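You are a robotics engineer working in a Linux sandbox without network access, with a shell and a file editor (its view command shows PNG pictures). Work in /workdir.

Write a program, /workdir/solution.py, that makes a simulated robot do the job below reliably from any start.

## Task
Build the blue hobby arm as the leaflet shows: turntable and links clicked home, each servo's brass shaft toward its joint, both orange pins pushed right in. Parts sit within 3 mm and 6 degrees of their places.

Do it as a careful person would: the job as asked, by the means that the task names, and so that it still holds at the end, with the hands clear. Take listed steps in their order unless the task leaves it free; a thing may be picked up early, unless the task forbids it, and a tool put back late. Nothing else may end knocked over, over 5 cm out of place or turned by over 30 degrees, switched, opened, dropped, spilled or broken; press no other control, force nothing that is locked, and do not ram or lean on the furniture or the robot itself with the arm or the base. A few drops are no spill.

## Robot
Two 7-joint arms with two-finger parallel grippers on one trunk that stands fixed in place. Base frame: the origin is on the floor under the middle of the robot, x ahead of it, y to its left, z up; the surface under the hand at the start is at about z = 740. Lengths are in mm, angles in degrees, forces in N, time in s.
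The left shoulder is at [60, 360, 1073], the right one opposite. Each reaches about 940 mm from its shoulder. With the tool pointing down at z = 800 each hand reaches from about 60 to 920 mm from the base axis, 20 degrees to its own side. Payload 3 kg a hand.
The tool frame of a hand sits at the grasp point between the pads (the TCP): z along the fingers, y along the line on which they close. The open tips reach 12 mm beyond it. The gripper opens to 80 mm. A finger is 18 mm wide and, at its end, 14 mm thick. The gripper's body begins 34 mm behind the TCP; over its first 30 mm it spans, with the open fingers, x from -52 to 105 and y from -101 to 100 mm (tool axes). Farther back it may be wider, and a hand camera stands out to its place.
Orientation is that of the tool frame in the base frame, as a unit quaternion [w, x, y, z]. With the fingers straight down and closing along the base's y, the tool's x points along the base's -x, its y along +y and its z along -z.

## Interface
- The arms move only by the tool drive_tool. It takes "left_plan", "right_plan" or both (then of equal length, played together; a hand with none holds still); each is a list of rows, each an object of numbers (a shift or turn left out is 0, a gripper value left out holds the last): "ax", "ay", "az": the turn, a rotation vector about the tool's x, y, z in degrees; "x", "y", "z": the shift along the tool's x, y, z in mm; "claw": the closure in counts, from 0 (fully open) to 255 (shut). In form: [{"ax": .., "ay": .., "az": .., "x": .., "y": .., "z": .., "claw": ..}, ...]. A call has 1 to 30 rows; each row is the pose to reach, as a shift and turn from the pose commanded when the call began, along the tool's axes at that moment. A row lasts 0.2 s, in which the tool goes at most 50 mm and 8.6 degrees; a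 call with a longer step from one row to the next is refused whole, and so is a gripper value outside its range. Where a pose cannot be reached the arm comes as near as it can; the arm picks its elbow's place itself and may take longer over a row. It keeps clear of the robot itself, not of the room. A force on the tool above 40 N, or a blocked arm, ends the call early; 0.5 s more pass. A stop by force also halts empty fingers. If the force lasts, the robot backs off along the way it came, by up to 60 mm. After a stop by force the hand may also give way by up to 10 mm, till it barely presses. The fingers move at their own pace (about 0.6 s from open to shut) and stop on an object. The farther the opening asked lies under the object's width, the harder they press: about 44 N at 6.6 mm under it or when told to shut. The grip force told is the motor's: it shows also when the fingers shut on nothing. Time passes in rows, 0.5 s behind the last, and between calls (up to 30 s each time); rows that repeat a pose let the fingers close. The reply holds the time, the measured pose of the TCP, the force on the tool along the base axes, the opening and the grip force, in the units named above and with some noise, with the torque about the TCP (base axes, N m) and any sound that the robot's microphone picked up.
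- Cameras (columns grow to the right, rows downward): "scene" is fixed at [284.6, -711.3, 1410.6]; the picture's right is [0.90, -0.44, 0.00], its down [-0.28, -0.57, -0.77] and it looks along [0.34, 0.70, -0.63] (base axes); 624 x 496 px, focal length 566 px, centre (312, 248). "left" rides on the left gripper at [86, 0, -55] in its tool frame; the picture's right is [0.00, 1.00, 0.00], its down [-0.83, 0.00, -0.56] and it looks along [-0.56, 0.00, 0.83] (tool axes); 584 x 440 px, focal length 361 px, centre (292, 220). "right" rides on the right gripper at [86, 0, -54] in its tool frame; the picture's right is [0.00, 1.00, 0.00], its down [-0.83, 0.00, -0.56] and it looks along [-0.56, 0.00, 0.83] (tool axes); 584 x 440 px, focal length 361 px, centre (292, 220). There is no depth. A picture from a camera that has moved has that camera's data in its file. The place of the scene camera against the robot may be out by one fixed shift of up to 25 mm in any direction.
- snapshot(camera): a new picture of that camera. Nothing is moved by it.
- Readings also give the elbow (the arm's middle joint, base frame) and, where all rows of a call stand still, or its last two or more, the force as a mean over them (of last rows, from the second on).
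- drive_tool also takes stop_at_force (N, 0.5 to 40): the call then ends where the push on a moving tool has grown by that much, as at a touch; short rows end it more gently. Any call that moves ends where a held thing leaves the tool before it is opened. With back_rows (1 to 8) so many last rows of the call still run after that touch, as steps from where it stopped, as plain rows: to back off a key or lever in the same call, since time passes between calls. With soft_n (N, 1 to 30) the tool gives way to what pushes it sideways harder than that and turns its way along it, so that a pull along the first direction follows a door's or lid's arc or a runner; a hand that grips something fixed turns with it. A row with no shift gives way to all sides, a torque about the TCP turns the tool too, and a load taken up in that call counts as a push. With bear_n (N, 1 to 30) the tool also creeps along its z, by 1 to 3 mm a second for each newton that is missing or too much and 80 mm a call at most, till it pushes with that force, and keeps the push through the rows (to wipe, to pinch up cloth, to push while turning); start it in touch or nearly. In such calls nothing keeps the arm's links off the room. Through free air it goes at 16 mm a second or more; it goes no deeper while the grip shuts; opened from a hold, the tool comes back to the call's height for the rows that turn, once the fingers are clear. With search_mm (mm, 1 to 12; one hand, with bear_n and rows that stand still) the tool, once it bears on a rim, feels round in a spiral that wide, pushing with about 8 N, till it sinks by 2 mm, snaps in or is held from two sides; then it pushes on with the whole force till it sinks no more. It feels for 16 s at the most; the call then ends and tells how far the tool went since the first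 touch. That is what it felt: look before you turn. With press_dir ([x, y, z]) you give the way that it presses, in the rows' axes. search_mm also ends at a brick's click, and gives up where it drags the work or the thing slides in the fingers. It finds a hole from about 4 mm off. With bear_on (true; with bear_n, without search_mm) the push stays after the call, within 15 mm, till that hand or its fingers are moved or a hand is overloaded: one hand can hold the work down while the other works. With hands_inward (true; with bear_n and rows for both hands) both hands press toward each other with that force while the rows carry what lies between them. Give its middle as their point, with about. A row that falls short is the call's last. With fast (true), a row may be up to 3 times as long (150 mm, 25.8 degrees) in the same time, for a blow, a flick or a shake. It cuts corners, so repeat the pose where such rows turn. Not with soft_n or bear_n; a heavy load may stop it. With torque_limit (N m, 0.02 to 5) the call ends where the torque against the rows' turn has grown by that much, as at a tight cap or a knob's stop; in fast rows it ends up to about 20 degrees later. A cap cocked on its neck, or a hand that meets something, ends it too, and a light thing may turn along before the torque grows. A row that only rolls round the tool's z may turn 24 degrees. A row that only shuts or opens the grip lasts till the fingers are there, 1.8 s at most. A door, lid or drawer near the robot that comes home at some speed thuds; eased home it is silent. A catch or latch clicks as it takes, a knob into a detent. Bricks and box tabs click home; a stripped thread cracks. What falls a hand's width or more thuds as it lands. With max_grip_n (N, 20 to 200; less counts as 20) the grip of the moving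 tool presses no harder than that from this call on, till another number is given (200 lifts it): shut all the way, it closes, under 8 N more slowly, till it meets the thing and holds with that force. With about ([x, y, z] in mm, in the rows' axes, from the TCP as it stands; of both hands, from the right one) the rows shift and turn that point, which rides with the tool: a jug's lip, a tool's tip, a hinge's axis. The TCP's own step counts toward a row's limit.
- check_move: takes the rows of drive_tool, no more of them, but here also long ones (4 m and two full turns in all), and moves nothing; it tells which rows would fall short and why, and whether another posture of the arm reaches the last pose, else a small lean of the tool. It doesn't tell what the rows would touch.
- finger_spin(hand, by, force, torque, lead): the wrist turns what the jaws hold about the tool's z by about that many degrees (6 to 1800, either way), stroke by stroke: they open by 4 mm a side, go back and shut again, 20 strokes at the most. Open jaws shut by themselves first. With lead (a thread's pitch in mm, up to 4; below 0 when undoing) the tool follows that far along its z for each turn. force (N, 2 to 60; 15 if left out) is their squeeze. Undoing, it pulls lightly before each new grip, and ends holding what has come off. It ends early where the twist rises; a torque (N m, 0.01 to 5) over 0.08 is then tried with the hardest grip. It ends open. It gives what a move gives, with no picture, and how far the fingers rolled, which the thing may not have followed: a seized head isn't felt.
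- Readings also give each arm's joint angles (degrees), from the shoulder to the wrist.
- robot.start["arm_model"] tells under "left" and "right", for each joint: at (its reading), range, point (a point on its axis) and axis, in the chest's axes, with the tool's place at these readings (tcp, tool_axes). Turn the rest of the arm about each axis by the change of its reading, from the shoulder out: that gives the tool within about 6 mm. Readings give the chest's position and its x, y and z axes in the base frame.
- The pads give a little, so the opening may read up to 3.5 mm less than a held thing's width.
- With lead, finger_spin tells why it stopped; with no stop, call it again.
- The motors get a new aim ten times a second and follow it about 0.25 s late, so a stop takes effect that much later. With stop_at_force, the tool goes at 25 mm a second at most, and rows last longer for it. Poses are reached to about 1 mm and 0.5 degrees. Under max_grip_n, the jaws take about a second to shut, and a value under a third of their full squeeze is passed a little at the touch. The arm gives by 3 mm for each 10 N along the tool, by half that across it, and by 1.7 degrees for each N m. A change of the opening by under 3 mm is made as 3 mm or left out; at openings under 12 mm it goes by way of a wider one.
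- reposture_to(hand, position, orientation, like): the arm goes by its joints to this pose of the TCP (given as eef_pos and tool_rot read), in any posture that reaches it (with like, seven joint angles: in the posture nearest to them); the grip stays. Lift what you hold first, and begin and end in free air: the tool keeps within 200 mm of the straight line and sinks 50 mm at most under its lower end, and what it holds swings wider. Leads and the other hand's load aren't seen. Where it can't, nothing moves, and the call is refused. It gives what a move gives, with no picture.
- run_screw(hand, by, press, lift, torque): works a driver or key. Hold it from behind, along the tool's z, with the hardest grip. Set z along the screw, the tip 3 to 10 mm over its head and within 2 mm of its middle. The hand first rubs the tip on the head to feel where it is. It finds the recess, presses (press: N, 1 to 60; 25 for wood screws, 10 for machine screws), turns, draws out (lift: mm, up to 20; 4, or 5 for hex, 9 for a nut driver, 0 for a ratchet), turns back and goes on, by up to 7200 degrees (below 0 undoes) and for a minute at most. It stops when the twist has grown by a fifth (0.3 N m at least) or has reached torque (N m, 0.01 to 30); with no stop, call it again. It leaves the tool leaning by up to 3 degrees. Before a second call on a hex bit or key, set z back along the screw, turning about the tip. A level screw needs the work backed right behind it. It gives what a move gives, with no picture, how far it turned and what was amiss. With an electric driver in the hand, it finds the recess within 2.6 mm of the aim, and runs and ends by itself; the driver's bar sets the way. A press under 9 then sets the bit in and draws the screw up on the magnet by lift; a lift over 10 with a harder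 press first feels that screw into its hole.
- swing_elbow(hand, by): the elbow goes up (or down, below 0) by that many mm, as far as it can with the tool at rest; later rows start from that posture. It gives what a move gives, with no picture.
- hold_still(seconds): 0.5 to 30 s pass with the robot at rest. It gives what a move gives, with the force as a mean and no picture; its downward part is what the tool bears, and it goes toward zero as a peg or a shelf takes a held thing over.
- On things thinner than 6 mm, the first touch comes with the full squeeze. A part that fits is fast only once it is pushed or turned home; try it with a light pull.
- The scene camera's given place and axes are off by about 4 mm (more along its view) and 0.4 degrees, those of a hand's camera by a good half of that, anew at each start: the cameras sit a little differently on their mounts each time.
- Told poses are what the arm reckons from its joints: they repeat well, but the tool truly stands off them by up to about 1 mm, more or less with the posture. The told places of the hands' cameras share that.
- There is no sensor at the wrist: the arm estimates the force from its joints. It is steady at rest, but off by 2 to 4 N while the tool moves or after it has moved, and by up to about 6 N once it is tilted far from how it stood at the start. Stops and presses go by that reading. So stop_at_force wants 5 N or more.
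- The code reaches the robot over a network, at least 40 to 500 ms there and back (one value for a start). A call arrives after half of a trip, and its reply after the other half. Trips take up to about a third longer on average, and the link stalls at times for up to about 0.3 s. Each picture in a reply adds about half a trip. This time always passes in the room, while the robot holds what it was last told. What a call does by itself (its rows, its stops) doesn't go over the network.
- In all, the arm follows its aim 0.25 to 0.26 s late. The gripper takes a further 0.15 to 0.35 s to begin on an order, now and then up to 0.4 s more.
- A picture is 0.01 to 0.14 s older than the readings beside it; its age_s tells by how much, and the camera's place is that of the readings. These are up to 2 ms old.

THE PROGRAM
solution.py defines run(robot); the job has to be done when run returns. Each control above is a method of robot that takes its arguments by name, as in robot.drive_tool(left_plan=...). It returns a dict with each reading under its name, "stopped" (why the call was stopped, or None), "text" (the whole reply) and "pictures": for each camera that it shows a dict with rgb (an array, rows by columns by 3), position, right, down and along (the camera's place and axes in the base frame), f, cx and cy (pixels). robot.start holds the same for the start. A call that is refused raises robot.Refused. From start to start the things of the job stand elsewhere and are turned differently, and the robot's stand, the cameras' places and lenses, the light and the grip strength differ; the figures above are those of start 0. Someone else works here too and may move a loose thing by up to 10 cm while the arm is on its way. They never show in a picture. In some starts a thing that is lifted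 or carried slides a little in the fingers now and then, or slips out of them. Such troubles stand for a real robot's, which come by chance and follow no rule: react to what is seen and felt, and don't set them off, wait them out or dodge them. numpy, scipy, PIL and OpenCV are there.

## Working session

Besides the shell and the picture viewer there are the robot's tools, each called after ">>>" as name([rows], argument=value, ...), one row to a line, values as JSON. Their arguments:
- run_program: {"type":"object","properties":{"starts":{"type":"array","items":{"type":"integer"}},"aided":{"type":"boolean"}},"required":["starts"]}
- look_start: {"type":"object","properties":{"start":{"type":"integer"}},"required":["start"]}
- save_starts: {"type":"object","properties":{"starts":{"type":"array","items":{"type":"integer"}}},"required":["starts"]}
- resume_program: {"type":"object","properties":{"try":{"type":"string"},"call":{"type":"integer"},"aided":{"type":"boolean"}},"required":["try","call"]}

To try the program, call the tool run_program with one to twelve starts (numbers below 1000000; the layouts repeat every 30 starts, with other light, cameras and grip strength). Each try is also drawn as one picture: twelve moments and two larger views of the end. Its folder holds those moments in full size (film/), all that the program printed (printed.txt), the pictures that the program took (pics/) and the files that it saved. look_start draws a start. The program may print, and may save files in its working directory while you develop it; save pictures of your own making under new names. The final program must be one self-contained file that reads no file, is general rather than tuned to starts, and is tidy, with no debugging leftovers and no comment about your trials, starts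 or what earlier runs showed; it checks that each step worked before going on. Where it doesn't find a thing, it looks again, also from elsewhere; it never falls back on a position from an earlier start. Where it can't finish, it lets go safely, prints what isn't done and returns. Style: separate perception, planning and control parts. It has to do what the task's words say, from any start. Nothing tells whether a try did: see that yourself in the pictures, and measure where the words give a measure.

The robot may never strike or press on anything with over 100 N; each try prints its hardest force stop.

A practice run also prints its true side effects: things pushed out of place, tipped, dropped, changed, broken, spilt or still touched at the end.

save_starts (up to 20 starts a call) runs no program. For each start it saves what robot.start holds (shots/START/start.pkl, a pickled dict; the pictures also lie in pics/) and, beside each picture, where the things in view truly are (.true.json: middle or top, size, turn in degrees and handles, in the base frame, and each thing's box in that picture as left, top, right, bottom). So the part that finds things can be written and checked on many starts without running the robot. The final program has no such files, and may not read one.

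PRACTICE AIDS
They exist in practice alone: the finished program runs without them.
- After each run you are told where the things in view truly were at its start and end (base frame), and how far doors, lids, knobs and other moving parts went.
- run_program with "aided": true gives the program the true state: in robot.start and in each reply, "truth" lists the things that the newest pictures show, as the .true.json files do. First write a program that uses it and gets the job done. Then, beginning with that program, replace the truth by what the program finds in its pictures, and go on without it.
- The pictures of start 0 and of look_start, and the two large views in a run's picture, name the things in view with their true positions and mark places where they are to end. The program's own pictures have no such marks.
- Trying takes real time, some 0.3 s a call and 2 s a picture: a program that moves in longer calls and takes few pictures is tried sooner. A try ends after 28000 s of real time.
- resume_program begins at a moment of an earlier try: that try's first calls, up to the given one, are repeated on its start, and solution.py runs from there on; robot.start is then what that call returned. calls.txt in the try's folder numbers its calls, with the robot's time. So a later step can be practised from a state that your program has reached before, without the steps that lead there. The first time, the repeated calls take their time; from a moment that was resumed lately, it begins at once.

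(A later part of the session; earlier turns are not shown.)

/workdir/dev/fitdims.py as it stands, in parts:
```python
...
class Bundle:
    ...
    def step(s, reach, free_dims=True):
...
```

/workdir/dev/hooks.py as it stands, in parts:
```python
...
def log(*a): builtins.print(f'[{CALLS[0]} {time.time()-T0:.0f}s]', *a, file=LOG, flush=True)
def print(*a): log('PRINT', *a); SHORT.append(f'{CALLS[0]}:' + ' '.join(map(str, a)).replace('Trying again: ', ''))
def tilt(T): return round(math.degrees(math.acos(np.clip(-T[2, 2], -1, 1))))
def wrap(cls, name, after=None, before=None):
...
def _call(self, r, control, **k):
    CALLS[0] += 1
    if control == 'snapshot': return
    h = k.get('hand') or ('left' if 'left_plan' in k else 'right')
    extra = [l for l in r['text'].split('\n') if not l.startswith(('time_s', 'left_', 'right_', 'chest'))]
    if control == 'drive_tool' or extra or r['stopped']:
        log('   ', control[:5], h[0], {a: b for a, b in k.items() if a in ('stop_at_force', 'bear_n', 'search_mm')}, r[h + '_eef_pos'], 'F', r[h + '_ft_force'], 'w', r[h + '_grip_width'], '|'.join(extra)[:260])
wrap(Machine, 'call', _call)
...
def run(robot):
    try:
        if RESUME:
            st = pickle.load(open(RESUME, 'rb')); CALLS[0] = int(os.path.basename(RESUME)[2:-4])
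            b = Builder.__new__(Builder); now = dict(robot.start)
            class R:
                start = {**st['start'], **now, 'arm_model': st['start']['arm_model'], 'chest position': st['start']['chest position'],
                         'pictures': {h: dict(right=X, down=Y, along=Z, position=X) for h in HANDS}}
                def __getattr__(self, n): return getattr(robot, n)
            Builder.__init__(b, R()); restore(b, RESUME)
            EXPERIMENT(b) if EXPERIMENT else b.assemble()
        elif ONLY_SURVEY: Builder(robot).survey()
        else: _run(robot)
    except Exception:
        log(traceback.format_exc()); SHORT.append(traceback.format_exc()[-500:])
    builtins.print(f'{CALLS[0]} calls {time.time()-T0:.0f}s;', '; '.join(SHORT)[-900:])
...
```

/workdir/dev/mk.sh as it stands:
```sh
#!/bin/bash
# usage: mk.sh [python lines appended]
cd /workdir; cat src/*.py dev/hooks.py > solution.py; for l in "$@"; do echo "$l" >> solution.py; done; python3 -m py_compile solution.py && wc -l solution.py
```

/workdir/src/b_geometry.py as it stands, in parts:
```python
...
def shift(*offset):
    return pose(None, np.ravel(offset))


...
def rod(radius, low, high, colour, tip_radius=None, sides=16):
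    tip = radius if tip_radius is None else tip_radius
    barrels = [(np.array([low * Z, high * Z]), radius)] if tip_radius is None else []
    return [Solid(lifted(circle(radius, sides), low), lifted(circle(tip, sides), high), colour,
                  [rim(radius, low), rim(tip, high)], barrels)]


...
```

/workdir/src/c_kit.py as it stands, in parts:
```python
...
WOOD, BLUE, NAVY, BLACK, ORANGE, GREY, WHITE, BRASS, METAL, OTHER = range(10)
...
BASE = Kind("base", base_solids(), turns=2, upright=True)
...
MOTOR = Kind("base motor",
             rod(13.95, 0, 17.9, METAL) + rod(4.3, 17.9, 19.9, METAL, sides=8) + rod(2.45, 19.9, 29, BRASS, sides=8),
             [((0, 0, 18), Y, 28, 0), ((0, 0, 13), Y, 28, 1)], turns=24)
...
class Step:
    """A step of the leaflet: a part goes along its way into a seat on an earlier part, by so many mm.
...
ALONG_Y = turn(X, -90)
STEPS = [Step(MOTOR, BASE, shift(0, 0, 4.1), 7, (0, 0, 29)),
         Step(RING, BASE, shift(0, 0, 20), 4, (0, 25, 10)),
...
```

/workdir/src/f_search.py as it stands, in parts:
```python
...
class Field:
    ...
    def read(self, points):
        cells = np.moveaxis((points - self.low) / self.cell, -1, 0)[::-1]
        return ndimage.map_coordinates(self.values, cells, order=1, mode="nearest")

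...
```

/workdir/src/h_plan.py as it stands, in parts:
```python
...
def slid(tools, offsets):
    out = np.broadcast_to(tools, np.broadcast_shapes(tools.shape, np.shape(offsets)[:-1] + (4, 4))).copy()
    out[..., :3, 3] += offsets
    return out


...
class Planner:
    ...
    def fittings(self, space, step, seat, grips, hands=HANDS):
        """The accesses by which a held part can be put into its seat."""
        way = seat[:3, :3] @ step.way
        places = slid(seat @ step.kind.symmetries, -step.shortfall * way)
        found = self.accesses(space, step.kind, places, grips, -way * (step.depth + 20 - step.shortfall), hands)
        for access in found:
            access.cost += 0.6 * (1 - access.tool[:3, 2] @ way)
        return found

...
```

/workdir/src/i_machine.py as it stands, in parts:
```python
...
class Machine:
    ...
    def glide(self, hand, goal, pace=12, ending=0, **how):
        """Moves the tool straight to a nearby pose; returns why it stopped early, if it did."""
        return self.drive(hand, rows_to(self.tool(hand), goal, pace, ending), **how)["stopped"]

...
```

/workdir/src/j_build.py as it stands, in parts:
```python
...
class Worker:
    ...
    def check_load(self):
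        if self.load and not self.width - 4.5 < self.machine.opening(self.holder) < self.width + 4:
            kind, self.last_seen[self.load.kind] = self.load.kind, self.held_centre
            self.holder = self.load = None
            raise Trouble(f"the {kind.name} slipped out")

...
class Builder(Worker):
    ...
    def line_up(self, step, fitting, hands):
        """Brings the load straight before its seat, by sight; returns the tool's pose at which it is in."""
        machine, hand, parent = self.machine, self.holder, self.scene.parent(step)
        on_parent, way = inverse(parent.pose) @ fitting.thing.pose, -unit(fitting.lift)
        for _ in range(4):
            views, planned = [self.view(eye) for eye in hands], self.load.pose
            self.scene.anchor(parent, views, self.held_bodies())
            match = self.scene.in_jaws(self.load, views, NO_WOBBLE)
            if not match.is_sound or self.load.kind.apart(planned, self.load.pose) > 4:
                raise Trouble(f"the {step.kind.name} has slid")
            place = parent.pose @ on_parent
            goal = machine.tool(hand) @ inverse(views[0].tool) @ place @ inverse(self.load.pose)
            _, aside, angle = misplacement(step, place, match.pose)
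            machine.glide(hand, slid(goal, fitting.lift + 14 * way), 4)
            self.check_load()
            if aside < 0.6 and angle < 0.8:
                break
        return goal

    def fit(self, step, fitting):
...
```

```bash
cd /workdir/runs/012_start25; sed -n 1,125p log.txt | cut -c1-260; ls *.jpg | head -30
```

```text
[58 51s] search leaflet (array([ 297., -675.,  121.]), array([ 0., -0.,  1.]))
[58 52s] search leaflet (array([306., -76., 121.]), array([-0., -0.,  1.]))
[58 55s] search turntable (array([ 26., 166.,  14.]), array([0., 0., 1.]))
[58 60s] search link stand (array([ 128., -180.,    1.]), array([ 0., -0.,  1.]))
[58 62s] search finger stand (array([ -55., -270.,   -4.]), array([-0., -0.,  1.]))
[58 66s] search upper arm (array([137., -65.,  60.]), array([-0.02, -0.  ,  1.  ]))
[58 69s] search forearm (array([ 129., -197.,   13.]), array([-0.  ,  0.01,  1.  ]))
[58 73s] search gripper palm (array([  -6., -147.,    4.]), array([-0.25,  0.  ,  0.97]))
[58 75s] search gripper finger (array([-132.,  -37.,   -2.]), array([-0.21, -0.01,  0.98]))
[58 77s] search gripper finger (array([-127., -350.,   -2.]), array([-0.2 ,  0.01,  0.98]))
[58 79s] search large servo (array([95., 30.,  8.]), array([0., 0., 1.]))
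[58 82s] search small servo (array([-111.,   21.,    1.]), array([-0.,  0.,  1.]))
[58 84s] search ring bearing (array([-136.,   96.,   -7.]), array([0., 0., 1.]))
[58 87s] search base motor (array([-173., -151.,    3.]), array([0.01, 0.  , 1.  ]))
[58 89s] search joint pin (array([ -85., -128.,   -4.]), array([ 0.01, -1.  , -0.  ]))
[58 91s] search joint pin (array([ -85., -207.,   -4.]), array([ 0., -1.,  0.]))
[58 93s] CHECKPOINT
[58 93s] base [619.37  15.42 740.  ] good 0.6266725785693282 missing [] views 24
[58 118s] CHECKPOINT
[60 126s] review gripper palm sup 0.76 [0.76] like 0.73 n 457 wob [0.1] [0.1, 0.1, -0.1, 0.1, -0.2, 0.2]
[60 132s] GRASP gripper palm right grip [ 3.  0. 35.] w11.6 tilt 45 open 26 cost 0.4+0.4 at [ 617.7 -135.6  774.5]
[61 134s]     drive r {} [612.6, -131.3, 869.1] F [0.0, 0.8, 1.5] w 25.8 right joints allow a turn about the tool's z of: [80.0, -300.0]
[63 136s] review gripper palm sup 0.74 [0.76, 0.73] like 0.75 n 881 wob [0.2, 0.2] [0.2, -0.1, -0.0, -0.1, -0.2, -0.1]
[64 137s]     drive r {} [618.5, -135.7, 807.5] F [-0.3, 1.5, 1.0] w 25.8 right joints allow a turn about the tool's z of: [160.0, -160.0]
[65 138s]     drive r {'stop_at_force': 7} [617.9, -136.1, 775.1] F [1.4, -0.2, -0.1] w 25.8 right joints allow a turn about the tool's z of: [160.0, -170.0]
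[66 139s]     drive r {} [618.0, -136.1, 775.1] F [1.3, -0.1, -0.2] w 11.0 right joints allow a turn about the tool's z of: [160.0, -170.0]
[67 141s]     drive r {'stop_at_force': 15} [617.6, -136.2, 835.0] F [0.9, 1.2, 0.1] w 11.0 right joints allow a turn about the tool's z of: [250.0, -160.0]
[67 141s] LAY DOWN
[70 146s]     drive r {'stop_at_force': 5} [337.2, -60.7, 775.5] F [-0.1, -0.4, -0.4] w 11.0 right joints allow a turn about the tool's z of: [150.0, -260.0]|stopped in row 16 (right hand): the force on the tool changed by as much as was asked; the commanded p
[71 147s]     drive r {} [337.2, -60.7, 775.5] F [0.1, -0.3, -0.7] w 26.2 right joints allow a turn about the tool's z of: [150.0, -260.0]
[72 148s]     drive r {'stop_at_force': 12} [337.0, -60.6, 830.8] F [0.4, 0.5, -0.8] w 26.2 right joints allow a turn about the tool's z of: [120.0, -270.0]
[72 148s] CHECKPOINT
[74 149s] review gripper finger sup 0.81 [0.81] like 0.99 n 170 wob [0.1] [0.0, -0.2, 0.2, 0.1, 0.0, -0.1]
[74 150s] GRASP gripper finger right grip [10.  0. 24.] w13 tilt 2 open 27 cost 0.1+0.1 at [483.  -29.2 761.9]
[75 151s]     drive r {} [486.0, -22.1, 857.7] F [1.2, 0.6, -0.7] w 26.2 right joints allow a turn about the tool's z of: [170.0, -220.0]
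[77 152s] review gripper finger sup 0.81 [0.81, 0.8] like 0.99 n 337 wob [0.1, 0.1] [-0.1, -0.1, 0.3, 0.0, -0.1, -0.1]
[78 152s]     drive r {} [482.1, -28.6, 795.3] F [-0.1, 0.7, 1.8] w 26.2 right joints allow a turn about the tool's z of: [180.0, -220.0]
[79 153s]     drive r {'stop_at_force': 7} [483.5, -29.1, 761.7] F [-0.1, 1.6, 1.6] w 26.2 right joints allow a turn about the tool's z of: [180.0, -230.0]
[80 154s]     drive r {} [483.5, -29.1, 761.7] F [0.0, 1.7, 1.5] w 12.2 right joints allow a turn about the tool's z of: [180.0, -230.0]
[81 155s]     drive r {'stop_at_force': 15} [483.0, -29.3, 822.0] F [0.6, 0.5, 0.1] w 12.2 right joints allow a turn about the tool's z of: [180.0, -220.0]
[81 155s] LAY DOWN
[83 158s]     drive r {'stop_at_force': 5} [339.1, 79.6, 761.8] F [1.3, 0.4, 2.8] w 12.2 right joints allow a turn about the tool's z of: [160.0, -250.0]
[84 159s]     drive r {} [339.2, 79.7, 760.5] F [1.3, 1.1, -0.2] w 27.4 right joints allow a turn about the tool's z of: [160.0, -250.0]
[85 160s]     drive r {'stop_at_force': 12} [338.2, 80.3, 815.8] F [0.7, 1.0, -0.4] w 27.4 right joints allow a turn about the tool's z of: [160.0, -250.0]
[85 160s] CHECKPOINT
[87 161s] review base motor sup 0.78 [0.78] like 0.94 n 168 wob [0.1] [0.1, 0.2, -0.2, 0.9, 0.3, 0.1]
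[87 165s] GRASP base motor left grip [ 0.  0. 21.] w28 tilt 0 open 42 cost 0.1+0.1 at [ 446.1 -135.2  761.1]
[90 167s]     drive l {} [329.9, 580.3, 1130.0] F [-0.4, -0.1, 0.5] w 42.2 left joints allow a turn about the tool's z of: [230.0, -220.0]
[93 169s] review base motor sup 0.74 [0.77, 0.71] like 0.96 n 335 wob [0.3, 0.4] [0.0, -0.2, -0.0, -0.1, -0.0, 0.1]
[94 170s]     drive l {} [446.9, -135.2, 794.2] F [-0.2, 0.4, 0.4] w 42.2 left joints allow a turn about the tool's z of: [250.0, -150.0]
[95 171s]     drive l {'stop_at_force': 7} [446.4, -135.3, 761.7] F [0.6, 0.1, 1.4] w 42.2 left joints allow a turn about the tool's z of: [250.0, -150.0]
[96 172s]     drive l {} [446.4, -135.3, 761.7] F [0.7, 0.1, 1.5] w 26.6 left joints allow a turn about the tool's z of: [250.0, -150.0]
[97 173s]     drive l {'stop_at_force': 15} [446.6, -135.7, 821.1] F [0.1, 0.8, 0.2] w 26.6 left joints allow a turn about the tool's z of: [250.0, -150.0]
[97 173s] CHECKPOINT
[97 174s] FIT base motor left grip [-0. -0. 21.] w28 tilt 0 open 42 cost 0.5+1.0 at [619.4  15.4 764.7]
[103 181s] anchor base sup 0.81 [0.83, 0.78] like 0.95 n 884 wob [0.2, 0.3] [0.0, -0.0, 0.0, 0.0, 0.0, 0.0]
[103 181s] in_jaws sup 0.74 [0.8, 0.64] like 0.95 n 190 wob [0.0, 0.0] [0.0, 0.3, 0.4, -0.1, -0.4, -0.0]
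[103 181s] misplacement out/aside/angle [26.89  0.89  0.54]
[104 182s]     drive l {} [619.4, 14.5, 778.0] F [0.5, 0.9, -0.1] w 26.6 left joints allow a turn about the tool's z of: [270.0, -120.0]
[106 183s] anchor base sup 0.80 [0.81, 0.78] like 0.96 n 752 wob [0.3, 0.3] [0.0, -0.0, 0.0, 0.0, 0.0, 0.0]
[106 183s] in_jaws sup 0.78 [0.84, 0.53] like 0.94 n 152 wob [0.0, 0.0] [-0.6, 0.0, 0.3, -0.0, -0.4, -0.0]
[106 183s] misplacement out/aside/angle [12.7   0.56  0.48]
[107 184s]     drive l {} [619.3, 15.3, 777.9] F [0.7, -1.0, 1.2] w 26.6 left joints allow a turn about the tool's z of: [270.0, -120.0]
[107 184s] goal [619.2  15.  765.3]
[108 185s]     drive l {'stop_at_force': 9} [619.8, 14.8, 767.0] F [0.0, 1.7, 6.2] w 26.6 left joints allow a turn about the tool's z of: [270.0, -120.0]
[109 186s]     drive l {'bear_n': 20} [620.2, 14.6, 766.6] F [-3.9, 3.9, 19.5] w 26.6 left joints allow a turn about the tool's z of: [270.0, -120.0]
[110 187s]     drive l {} [620.1, 14.6, 766.7] F [0.2, 0.0, 0.7] w 41.4 left joints allow a turn about the tool's z of: [270.0, -120.0]
[111 188s]     drive l {'stop_at_force': 12} [619.2, 14.7, 812.2] F [0.8, -1.0, 1.2] w 41.4 left joints allow a turn about the tool's z of: [270.0, -120.0]
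[113 189s] anchor base sup 0.78 [0.78, 0.76] like 0.93 n 997 wob [0.1, 0.3] [0.0, 0.0, 0.0, 0.0, 0.0, 0.0]
[113 189s] misplacement out/aside/angle [1.56 0.7  0.21]
[113 189s] measure 1.5581755730817477
[113 189s] PRESS
[116 192s]     drive r {} [708.4, -140.4, 878.9] F [-0.8, -0.3, -0.3] w 0.0 right joints allow a turn about the tool's z of: [250.0, -120.0]
[119 194s]     drive r {'stop_at_force': 6} [619.5, 14.8, 787.0] F [1.2, 1.6, 1.1] w 0.0 right joints allow a turn about the tool's z of: [140.0, -240.0]|stopped in row 11 (right hand): the force on the tool changed by as much as was asked; the commanded pose 
[120 196s]     drive r {'bear_n': 25} [620.6, 16.3, 786.5] F [-5.3, -3.7, 25.0] w 0.0 right joints allow a turn about the tool's z of: [140.0, -240.0]
[121 196s]     drive r {} [618.8, 13.2, 804.6] F [0.8, 0.9, 1.0] w 0.0 right joints allow a turn about the tool's z of: [150.0, -240.0]
[128 202s] anchor base sup 0.76 [0.72, 0.8] like 0.95 n 1348 wob [0.4, 0.3] [0.0, -0.0, 0.0, 0.0, -0.0, 0.0]
[128 202s] misplacement out/aside/angle [1.42 0.61 0.38]
[128 202s] measure 1.4221247317293297
[128 202s] PRESS
[129 204s]     drive l {} [589.6, -9.6, 836.5] F [1.0, -0.1, 0.8] w 0.0 left joints allow a turn about the tool's z of: [320.0, -70.0]
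[131 205s]     drive l {'stop_at_force': 6} [619.2, 14.9, 787.8] F [-0.2, -0.2, 3.2] w 0.0 left joints allow a turn about the tool's z of: [250.0, -130.0]
[132 207s]     drive l {'bear_n': 25} [620.1, 15.0, 787.2] F [-8.5, 3.5, 26.1] w 0.0 left joints allow a turn about the tool's z of: [250.0, -130.0]
[133 207s]     drive l {} [618.6, 15.4, 803.8] F [0.0, -0.5, -0.1] w 0.0 left joints allow a turn about the tool's z of: [250.0, -130.0]
[137 211s] anchor base sup 0.77 [0.72, 0.81] like 0.97 n 1344 wob [0.3, 0.3] [-0.0, -0.0, 0.0, 0.0, -0.0, 0.0]
[137 211s] misplacement out/aside/angle [1.42 0.53 0.56]
[137 211s] measure 1.4190785164153823
[137 211s] PRESS
[140 214s]     drive r {} [330.2, -580.2, 1130.3] F [0.3, -0.2, -0.6] w 0.0 right joints allow a turn about the tool's z of: [220.0, -230.0]
[143 216s]     drive r {'stop_at_force': 6} [619.8, 15.4, 787.1] F [0.3, 0.1, 1.2] w 0.0 right joints allow a turn about the tool's z of: [130.0, -250.0]
[144 217s]     drive r {'bear_n': 25} [620.5, 16.2, 786.3] F [-7.8, -5.6, 25.6] w 0.0 right joints allow a turn about the tool's z of: [130.0, -250.0]
[145 218s]     drive r {} [618.6, 14.2, 803.8] F [0.7, 0.3, -0.7] w 0.0 right joints allow a turn about the tool's z of: [130.0, -250.0]
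[152 224s] PRINT Trying again: the base motor is not home.
[152 224s] CHECKPOINT
[154 226s] review base motor sup 0.77 [0.77] like 0.94 n 160 wob [0.1] [-0.1, 0.1, 0.1, -0.2, 0.3, 0.0]
[154 231s] GRASP base motor left grip [ 0.  0. 21.] w28 tilt 1 open 42 cost 0.5+1.1 at [619.6  15.2 766.2]
[155 232s]     drive l {} [610.6, -5.4, 813.4] F [0.1, 0.3, 0.5] w 41.8 left joints allow a turn about the tool's z of: [160.0, -230.0]
[157 233s] review base motor sup 0.78 [0.75, 0.8] like 0.93 n 305 wob [0.2, 0.1] [-0.0, 0.1, -0.1, 0.6, -0.4, 0.1]
[158 234s]     drive l {} [619.5, 15.8, 799.0] F [1.3, -0.1, 1.4] w 41.8 left joints allow a turn about the tool's z of: [270.0, -120.0]
[159 235s]     drive l {'stop_at_force': 7} [620.2, 15.6, 766.4] F [0.4, -0.2, 0.8] w 41.8 left joints allow a turn about the tool's z of: [270.0, -110.0]
[160 236s]     drive l {} [620.1, 15.6, 766.4] F [0.3, -0.2, 0.9] w 26.2 left joints allow a turn about the tool's z of: [270.0, -110.0]
[161 237s]     drive l {'stop_at_force': 15} [619.9, 15.3, 826.1] F [-0.1, 0.4, -0.2] w 26.2 left joints allow a turn about the tool's z of: [270.0, -120.0]
[161 237s] CHECKPOINT
[161 237s] FIT base motor left grip [-0. -0. 21.] w28 tilt 0 open 42 cost 0.5+1.0 at [619.4  15.4 764.7]
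[166 242s] anchor base sup 0.79 [0.82, 0.74] like 0.95 n 874 wob [0.3, 0.4] [0.0, -0.0, 0.0, 0.0, 0.0, 0.0]
[166 242s] in_jaws sup 0.79 [0.84, 0.7] like 0.97 n 187 wob [0.0, 0.0] [0.4, 0.3, 0.1, -0.2, -0.6, -0.0]
[166 242s] misplacement out/aside/angle [26.78  1.28  0.47]
[167 243s]     drive l {} [619.9, 15.4, 778.1] F [1.1, -0.1, 1.1] w 26.2 left joints allow a turn about the tool's z of: [270.0, -120.0]
[169 244s] anchor base sup 0.79 [0.81, 0.75] like 0.93 n 760 wob [0.3, 0.3] [0.0, 0.0, 0.0, 0.0, 0.0, 0.0]
[169 244s] in_jaws sup 0.77 [0.85, 0.45] like 0.95 n 147 wob [0.0, 0.0] [-0.3, 0.0, 0.2, -0.1, -0.2, -0.0]
[169 244s] misplacement out/aside/angle [13.1   0.25  0.7 ]
[170 244s]     drive l {} [620.0, 14.6, 778.2] F [0.4, 0.8, 0.9] w 26.2 left joints allow a turn about the tool's z of: [270.0, -120.0]
[170 244s] goal [619.8  15.2 765. ]
[171 246s]     drive l {'stop_at_force': 9} [620.2, 15.0, 766.0] F [-0.3, 0.2, 6.0] w 26.2 left joints allow a turn about the tool's z of: [270.0, -120.0]
[172 247s]     drive l {'bear_n': 20} [620.7, 14.4, 765.7] F [-5.0, 2.2, 19.2] w 26.2 left joints allow a turn about the tool's z of: [270.0, -120.0]
[173 248s]     drive l {} [620.6, 14.5, 765.8] F [1.3, 0.5, 1.0] w 42.2 left joints allow a turn about the tool's z of: [270.0, -120.0]
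[174 249s]     drive l {'stop_at_force': 12} [620.3, 15.7, 810.6] F [0.8, -0.5, -0.4] w 42.2 left joints allow a turn about the tool's z of: [270.0, -120.0]
[176 250s] anchor base sup 0.77 [0.77, 0.75] like 0.94 n 998 wob [0.1, 0.4] [-0.0, 0.0, 0.0, 0.0, 0.0, 0.0]
[176 250s] misplacement out/aside/angle [1.52 0.61 0.08]
[176 250s] measure 1.5235933505509536
[176 250s] PRESS
[179 252s]     drive l {} [620.0, 15.4, 810.7] F [-0.4, -0.1, 0.6] w 0.0 left joints allow a turn about the tool's z of: [270.0, -120.0]
[181 254s]     drive l {'stop_at_force': 6} [620.8, 14.7, 787.7] F [-1.3, 0.9, 4.7] w 0.0 left joints allow a turn about the tool's z of: [260.0, -130.0]
[182 255s]     drive l {'bear_n': 25} [621.7, 14.1, 787.5] F [-7.0, 4.2, 25.2] w 0.0 left joints allow a turn about the tool's z of: [260.0, -130.0]
[183 256s]     drive l {} [619.0, 15.3, 803.5] F [0.2, 0.6, 1.1] w 0.0 left joints allow a turn about the tool's z of: [250.0, -130.0]
o060_review.jpg
o063_review.jpg
o074_review.jpg
o077_review.jpg
o087_review.jpg
o093_review.jpg
o103_jaws.jpg
o106_jaws.jpg
o113_measure.jpg
o128_measure.jpg
o137_measure.jpg
o154_review.jpg
o157_review.jpg
o166_jaws.jpg
o169_jaws.jpg
o176_measure.jpg
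o187_measure.jpg
o202_measure.jpg
o219_review.jpg
o222_review.jpg
o231_jaws.jpg
o234_jaws.jpg
o241_measure.jpg
o257_measure.jpg
o272_measure.jpg
o289_review.jpg
o292_review.jpg
o301_jaws.jpg
o308_measure.jpg
o319_measure.jpg
```

```bash
cd /workdir; python3 - <<'E'
p='src/c_kit.py'; s=open(p).read()
s=s.replace("rod(13.95, 0, 17.9, METAL) + rod(4.3, 17.9, 19.9, METAL, sides=8) + rod(2.45, 19.9, 29, BRASS, sides=8)","rod(13.95, 0.5, 18.4, METAL) + rod(4.3, 18.4, 20.4, METAL, sides=8) + rod(2.45, 20.4, 29.6, BRASS, sides=8)")
s=s.replace("Step(MOTOR, BASE, shift(0, 0, 4.1), 7, (0, 0, 29))","Step(MOTOR, BASE, shift(0, 0, 5), 6, (0, 0, 29.6))")
open(p,'w').write(s)
p='src/j_build.py'; s=open(p).read()
s=s.replace('''            machine.glide(hand, slid(goal, fitting.lift + 14 * way), 4)
            self.check_load()
            if aside < 0.6 and angle < 0.8:
                break
        return goal
''','''            if aside < 2 and angle < 2:
                break
            machine.glide(hand, slid(goal, fitting.lift), 4)
        for before in (8, 12):
            machine.glide(hand, slid(goal, fitting.lift + before * way), 2)
        self.check_load()
        return goal
''')
open(p,'w').write(s)
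p='src/h_plan.py'; s=open(p).read()
s=s.replace("(step.depth + 20 - step.shortfall)","(step.depth + 15 - step.shortfall)")
open(p,'w').write(s)
p='dev/hooks.py'; s=open(p).read()
s=s.replace("if not l.startswith(('time_s', 'left_', 'right_', 'chest'))]","if not l.startswith(('time_s', 'left', 'right', 'chest'))]")
s=s.replace("'|'.join(extra)[:260])","'|'.join(extra).replace('the force on the tool changed by as much as was asked','TOUCH').replace('the commanded pose is now the measured one','')[:260])")
s=s.replace("SHORT.append(f'{CALLS[0]}:' + ' '.join(map(str, a)).replace('Trying again: ', ''))","SHORT.append(f'{CALLS[0]}:' + ' '.join(map(str, a)).replace('Trying again: ', '')); troubles()")
s=s.replace("def tilt(T)","NTROUBLE = [0]; MAX_TROUBLES = 99\ndef troubles():\n    NTROUBLE[0] += 1\n    if NTROUBLE[0] >= MAX_TROUBLES: raise KeyboardInterrupt\ndef tilt(T)")
s=s.replace("    except Exception:\n","    except KeyboardInterrupt: pass\n    except Exception:\n")
s=s.replace("traceback.format_exc()[-500:]","traceback.format_exc()[-200:]")
open(p,'w').write(s)
E
grep -m2 "stopped in" runs/012_start25/log.txt; dev/mk.sh "RESUME='/workdir/runs/012_start25/cp097.pkl'; MAX_TROUBLES=2"
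```

```text
[70 146s]     drive r {'stop_at_force': 5} [337.2, -60.7, 775.5] F [-0.1, -0.4, -0.4] w 11.0 right joints allow a turn about the tool's z of: [150.0, -260.0]|stopped in row 16 (right hand): the force on the tool changed by as much as was asked; the commanded pose now lies on the row's line, as far along as the tool got
[119 194s]     drive r {'stop_at_force': 6} [619.5, 14.8, 787.0] F [1.2, 1.6, 1.1] w 0.0 right joints allow a turn about the tool's z of: [140.0, -240.0]|stopped in row 11 (right hand): the force on the tool changed by as much as was asked; the commanded pose now lies on the row's line, as far along as the tool got
2454 solution.py
```

View /workdir/runs/012_start25/o106_jaws.jpg

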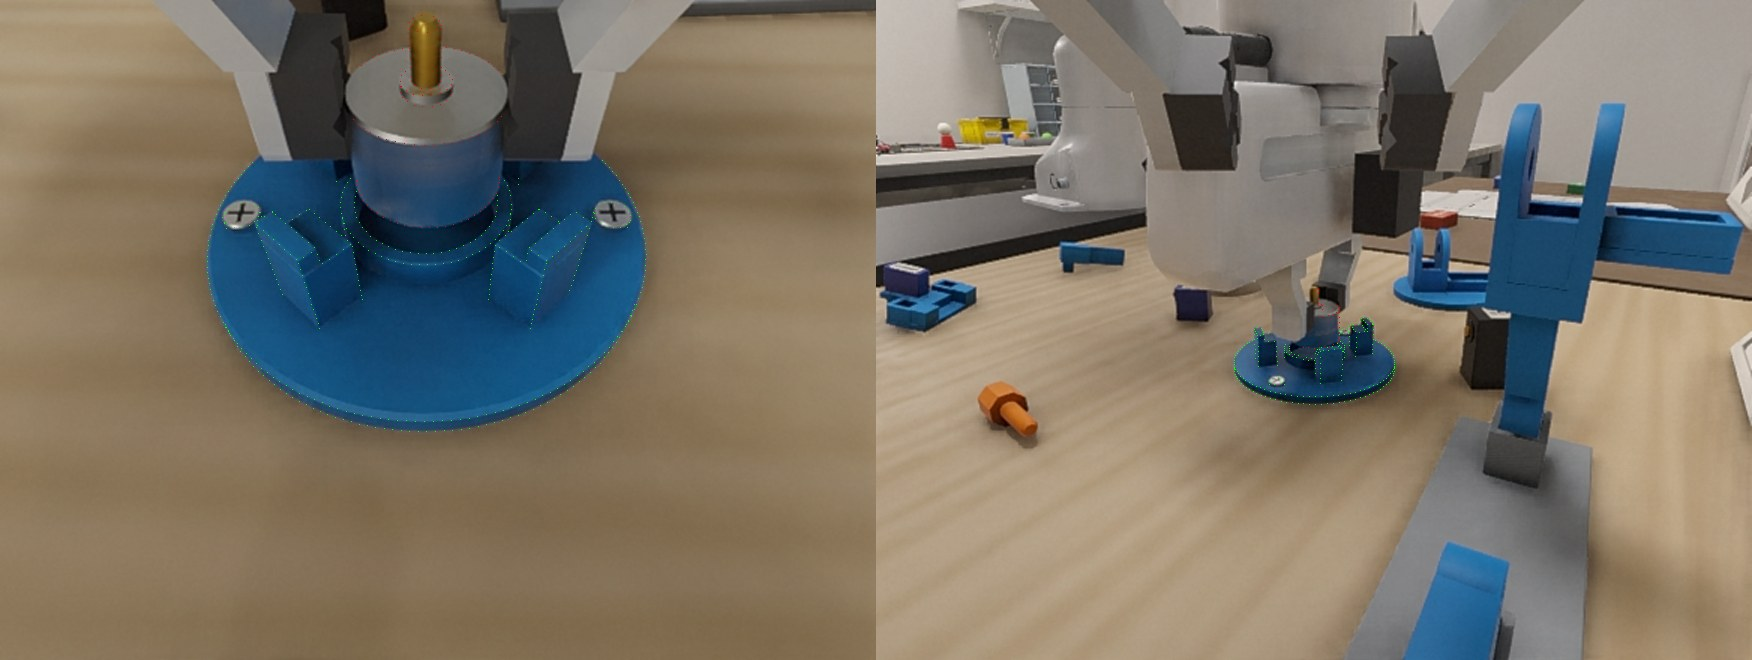

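>>> resume_program(try="012_start25", call=97)

```text
start 25: the program ran to its end; ended at 224 s after 0 calls; force stops 0; side effects: wa stepper is still touched; picture: runs/013_start25/film.png
truly, at the start (base frame, mm): base motor middle [447.0, -136.0, 755.0], turned 140.0 degrees; ring bearing middle [483.0, 111.0, 745.0], turned 131.0 degrees; large servo middle [716.0, 46.0, 760.0], turned -57.0 degrees; small servo middle [510.0, 37.0, 752.0], turned -64.0 degrees; gripper palm middle [614.0, -132.0, 756.0], turned 140.0 degrees; gripper finger middle [493.0, -335.0, 749.0], turned -70.0 degrees; gripper finger middle [487.0, -22.0, 749.0], turned 63.0 degrees; joint pin middle [535.0, -113.0, 748.0], turned -103.0 degrees; joint pin middle [535.0, -192.0, 748.0], turned -93.0 degrees; turntable middle [646.0, 182.0, 766.0], turned -61.0 degrees; upper arm link middle [757.0, -50.0, 812.0], turned -87.0 degrees; forearm link middle [749.0, -182.0, 764.0], turned -87.0 degrees; finger stand middle [565.0, -255.0, 747.0], turned -90.0 degrees; target cup middle [545.0, -410.0, 762.0], turned 90.0 degrees; target cup middle [655.0, -410.0, 762.0], turned 90.0 degrees; screw pack middle [555.0, 445.0, 748.0], turned -98.0 degrees
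truly, at the end (base frame, mm): base motor middle [447.0, -136.0, 815.0], turned 140.0 degrees; ring bearing middle [483.0, 111.0, 745.0], turned 131.0 degrees; large servo middle [716.0, 46.0, 760.0], turned -57.0 degrees; small servo middle [510.0, 37.0, 752.0], turned -64.0 degrees; gripper palm middle [344.0, -57.0, 756.0], turned 30.0 degrees; gripper finger middle [493.0, -335.0, 749.0], turned -70.0 degrees; gripper finger middle [344.0, 87.0, 749.0], turned 60.0 degrees; joint pin middle [535.0, -113.0, 748.0], turned -103.0 degrees; joint pin middle [535.0, -192.0, 748.0], turned -93.0 degrees; turntable middle [646.0, 182.0, 766.0], turned -61.0 degrees; upper arm link middle [757.0, -50.0, 812.0], turned -87.0 degrees; forearm link middle [749.0, -182.0, 764.0], turned -87.0 degrees; finger stand middle [565.0, -255.0, 747.0], turned -90.0 degrees; target cup middle [545.0, -410.0, 762.0], turned 90.0 degrees; link stand middle [748.0, -165.0, 753.0], turned -87.0 degrees; target cup middle [655.0, -410.0, 762.0], turned 90.0 degrees
truly, parts that move: white spares box right side turns from 90 (shut) to 0 (open) degrees: -0 at the start, -0 to -0 on the way, -0 at the end; white spares box right back ear turns from 90 (shut) to 0 (open) degrees: 0 at the start, 0 to 0 on the way, 0 at the end
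97 calls 61s; e "solution.py", line 2301, in crowded
    left.remove(next(thing for thing in left if thing.kind is step.kind))
                ~~~~^^^^^^^^^^^^^^^^^^^^^^^^^^^^^^^^^^^^^^^^^^^^^^^^^^^^
StopIteration
```

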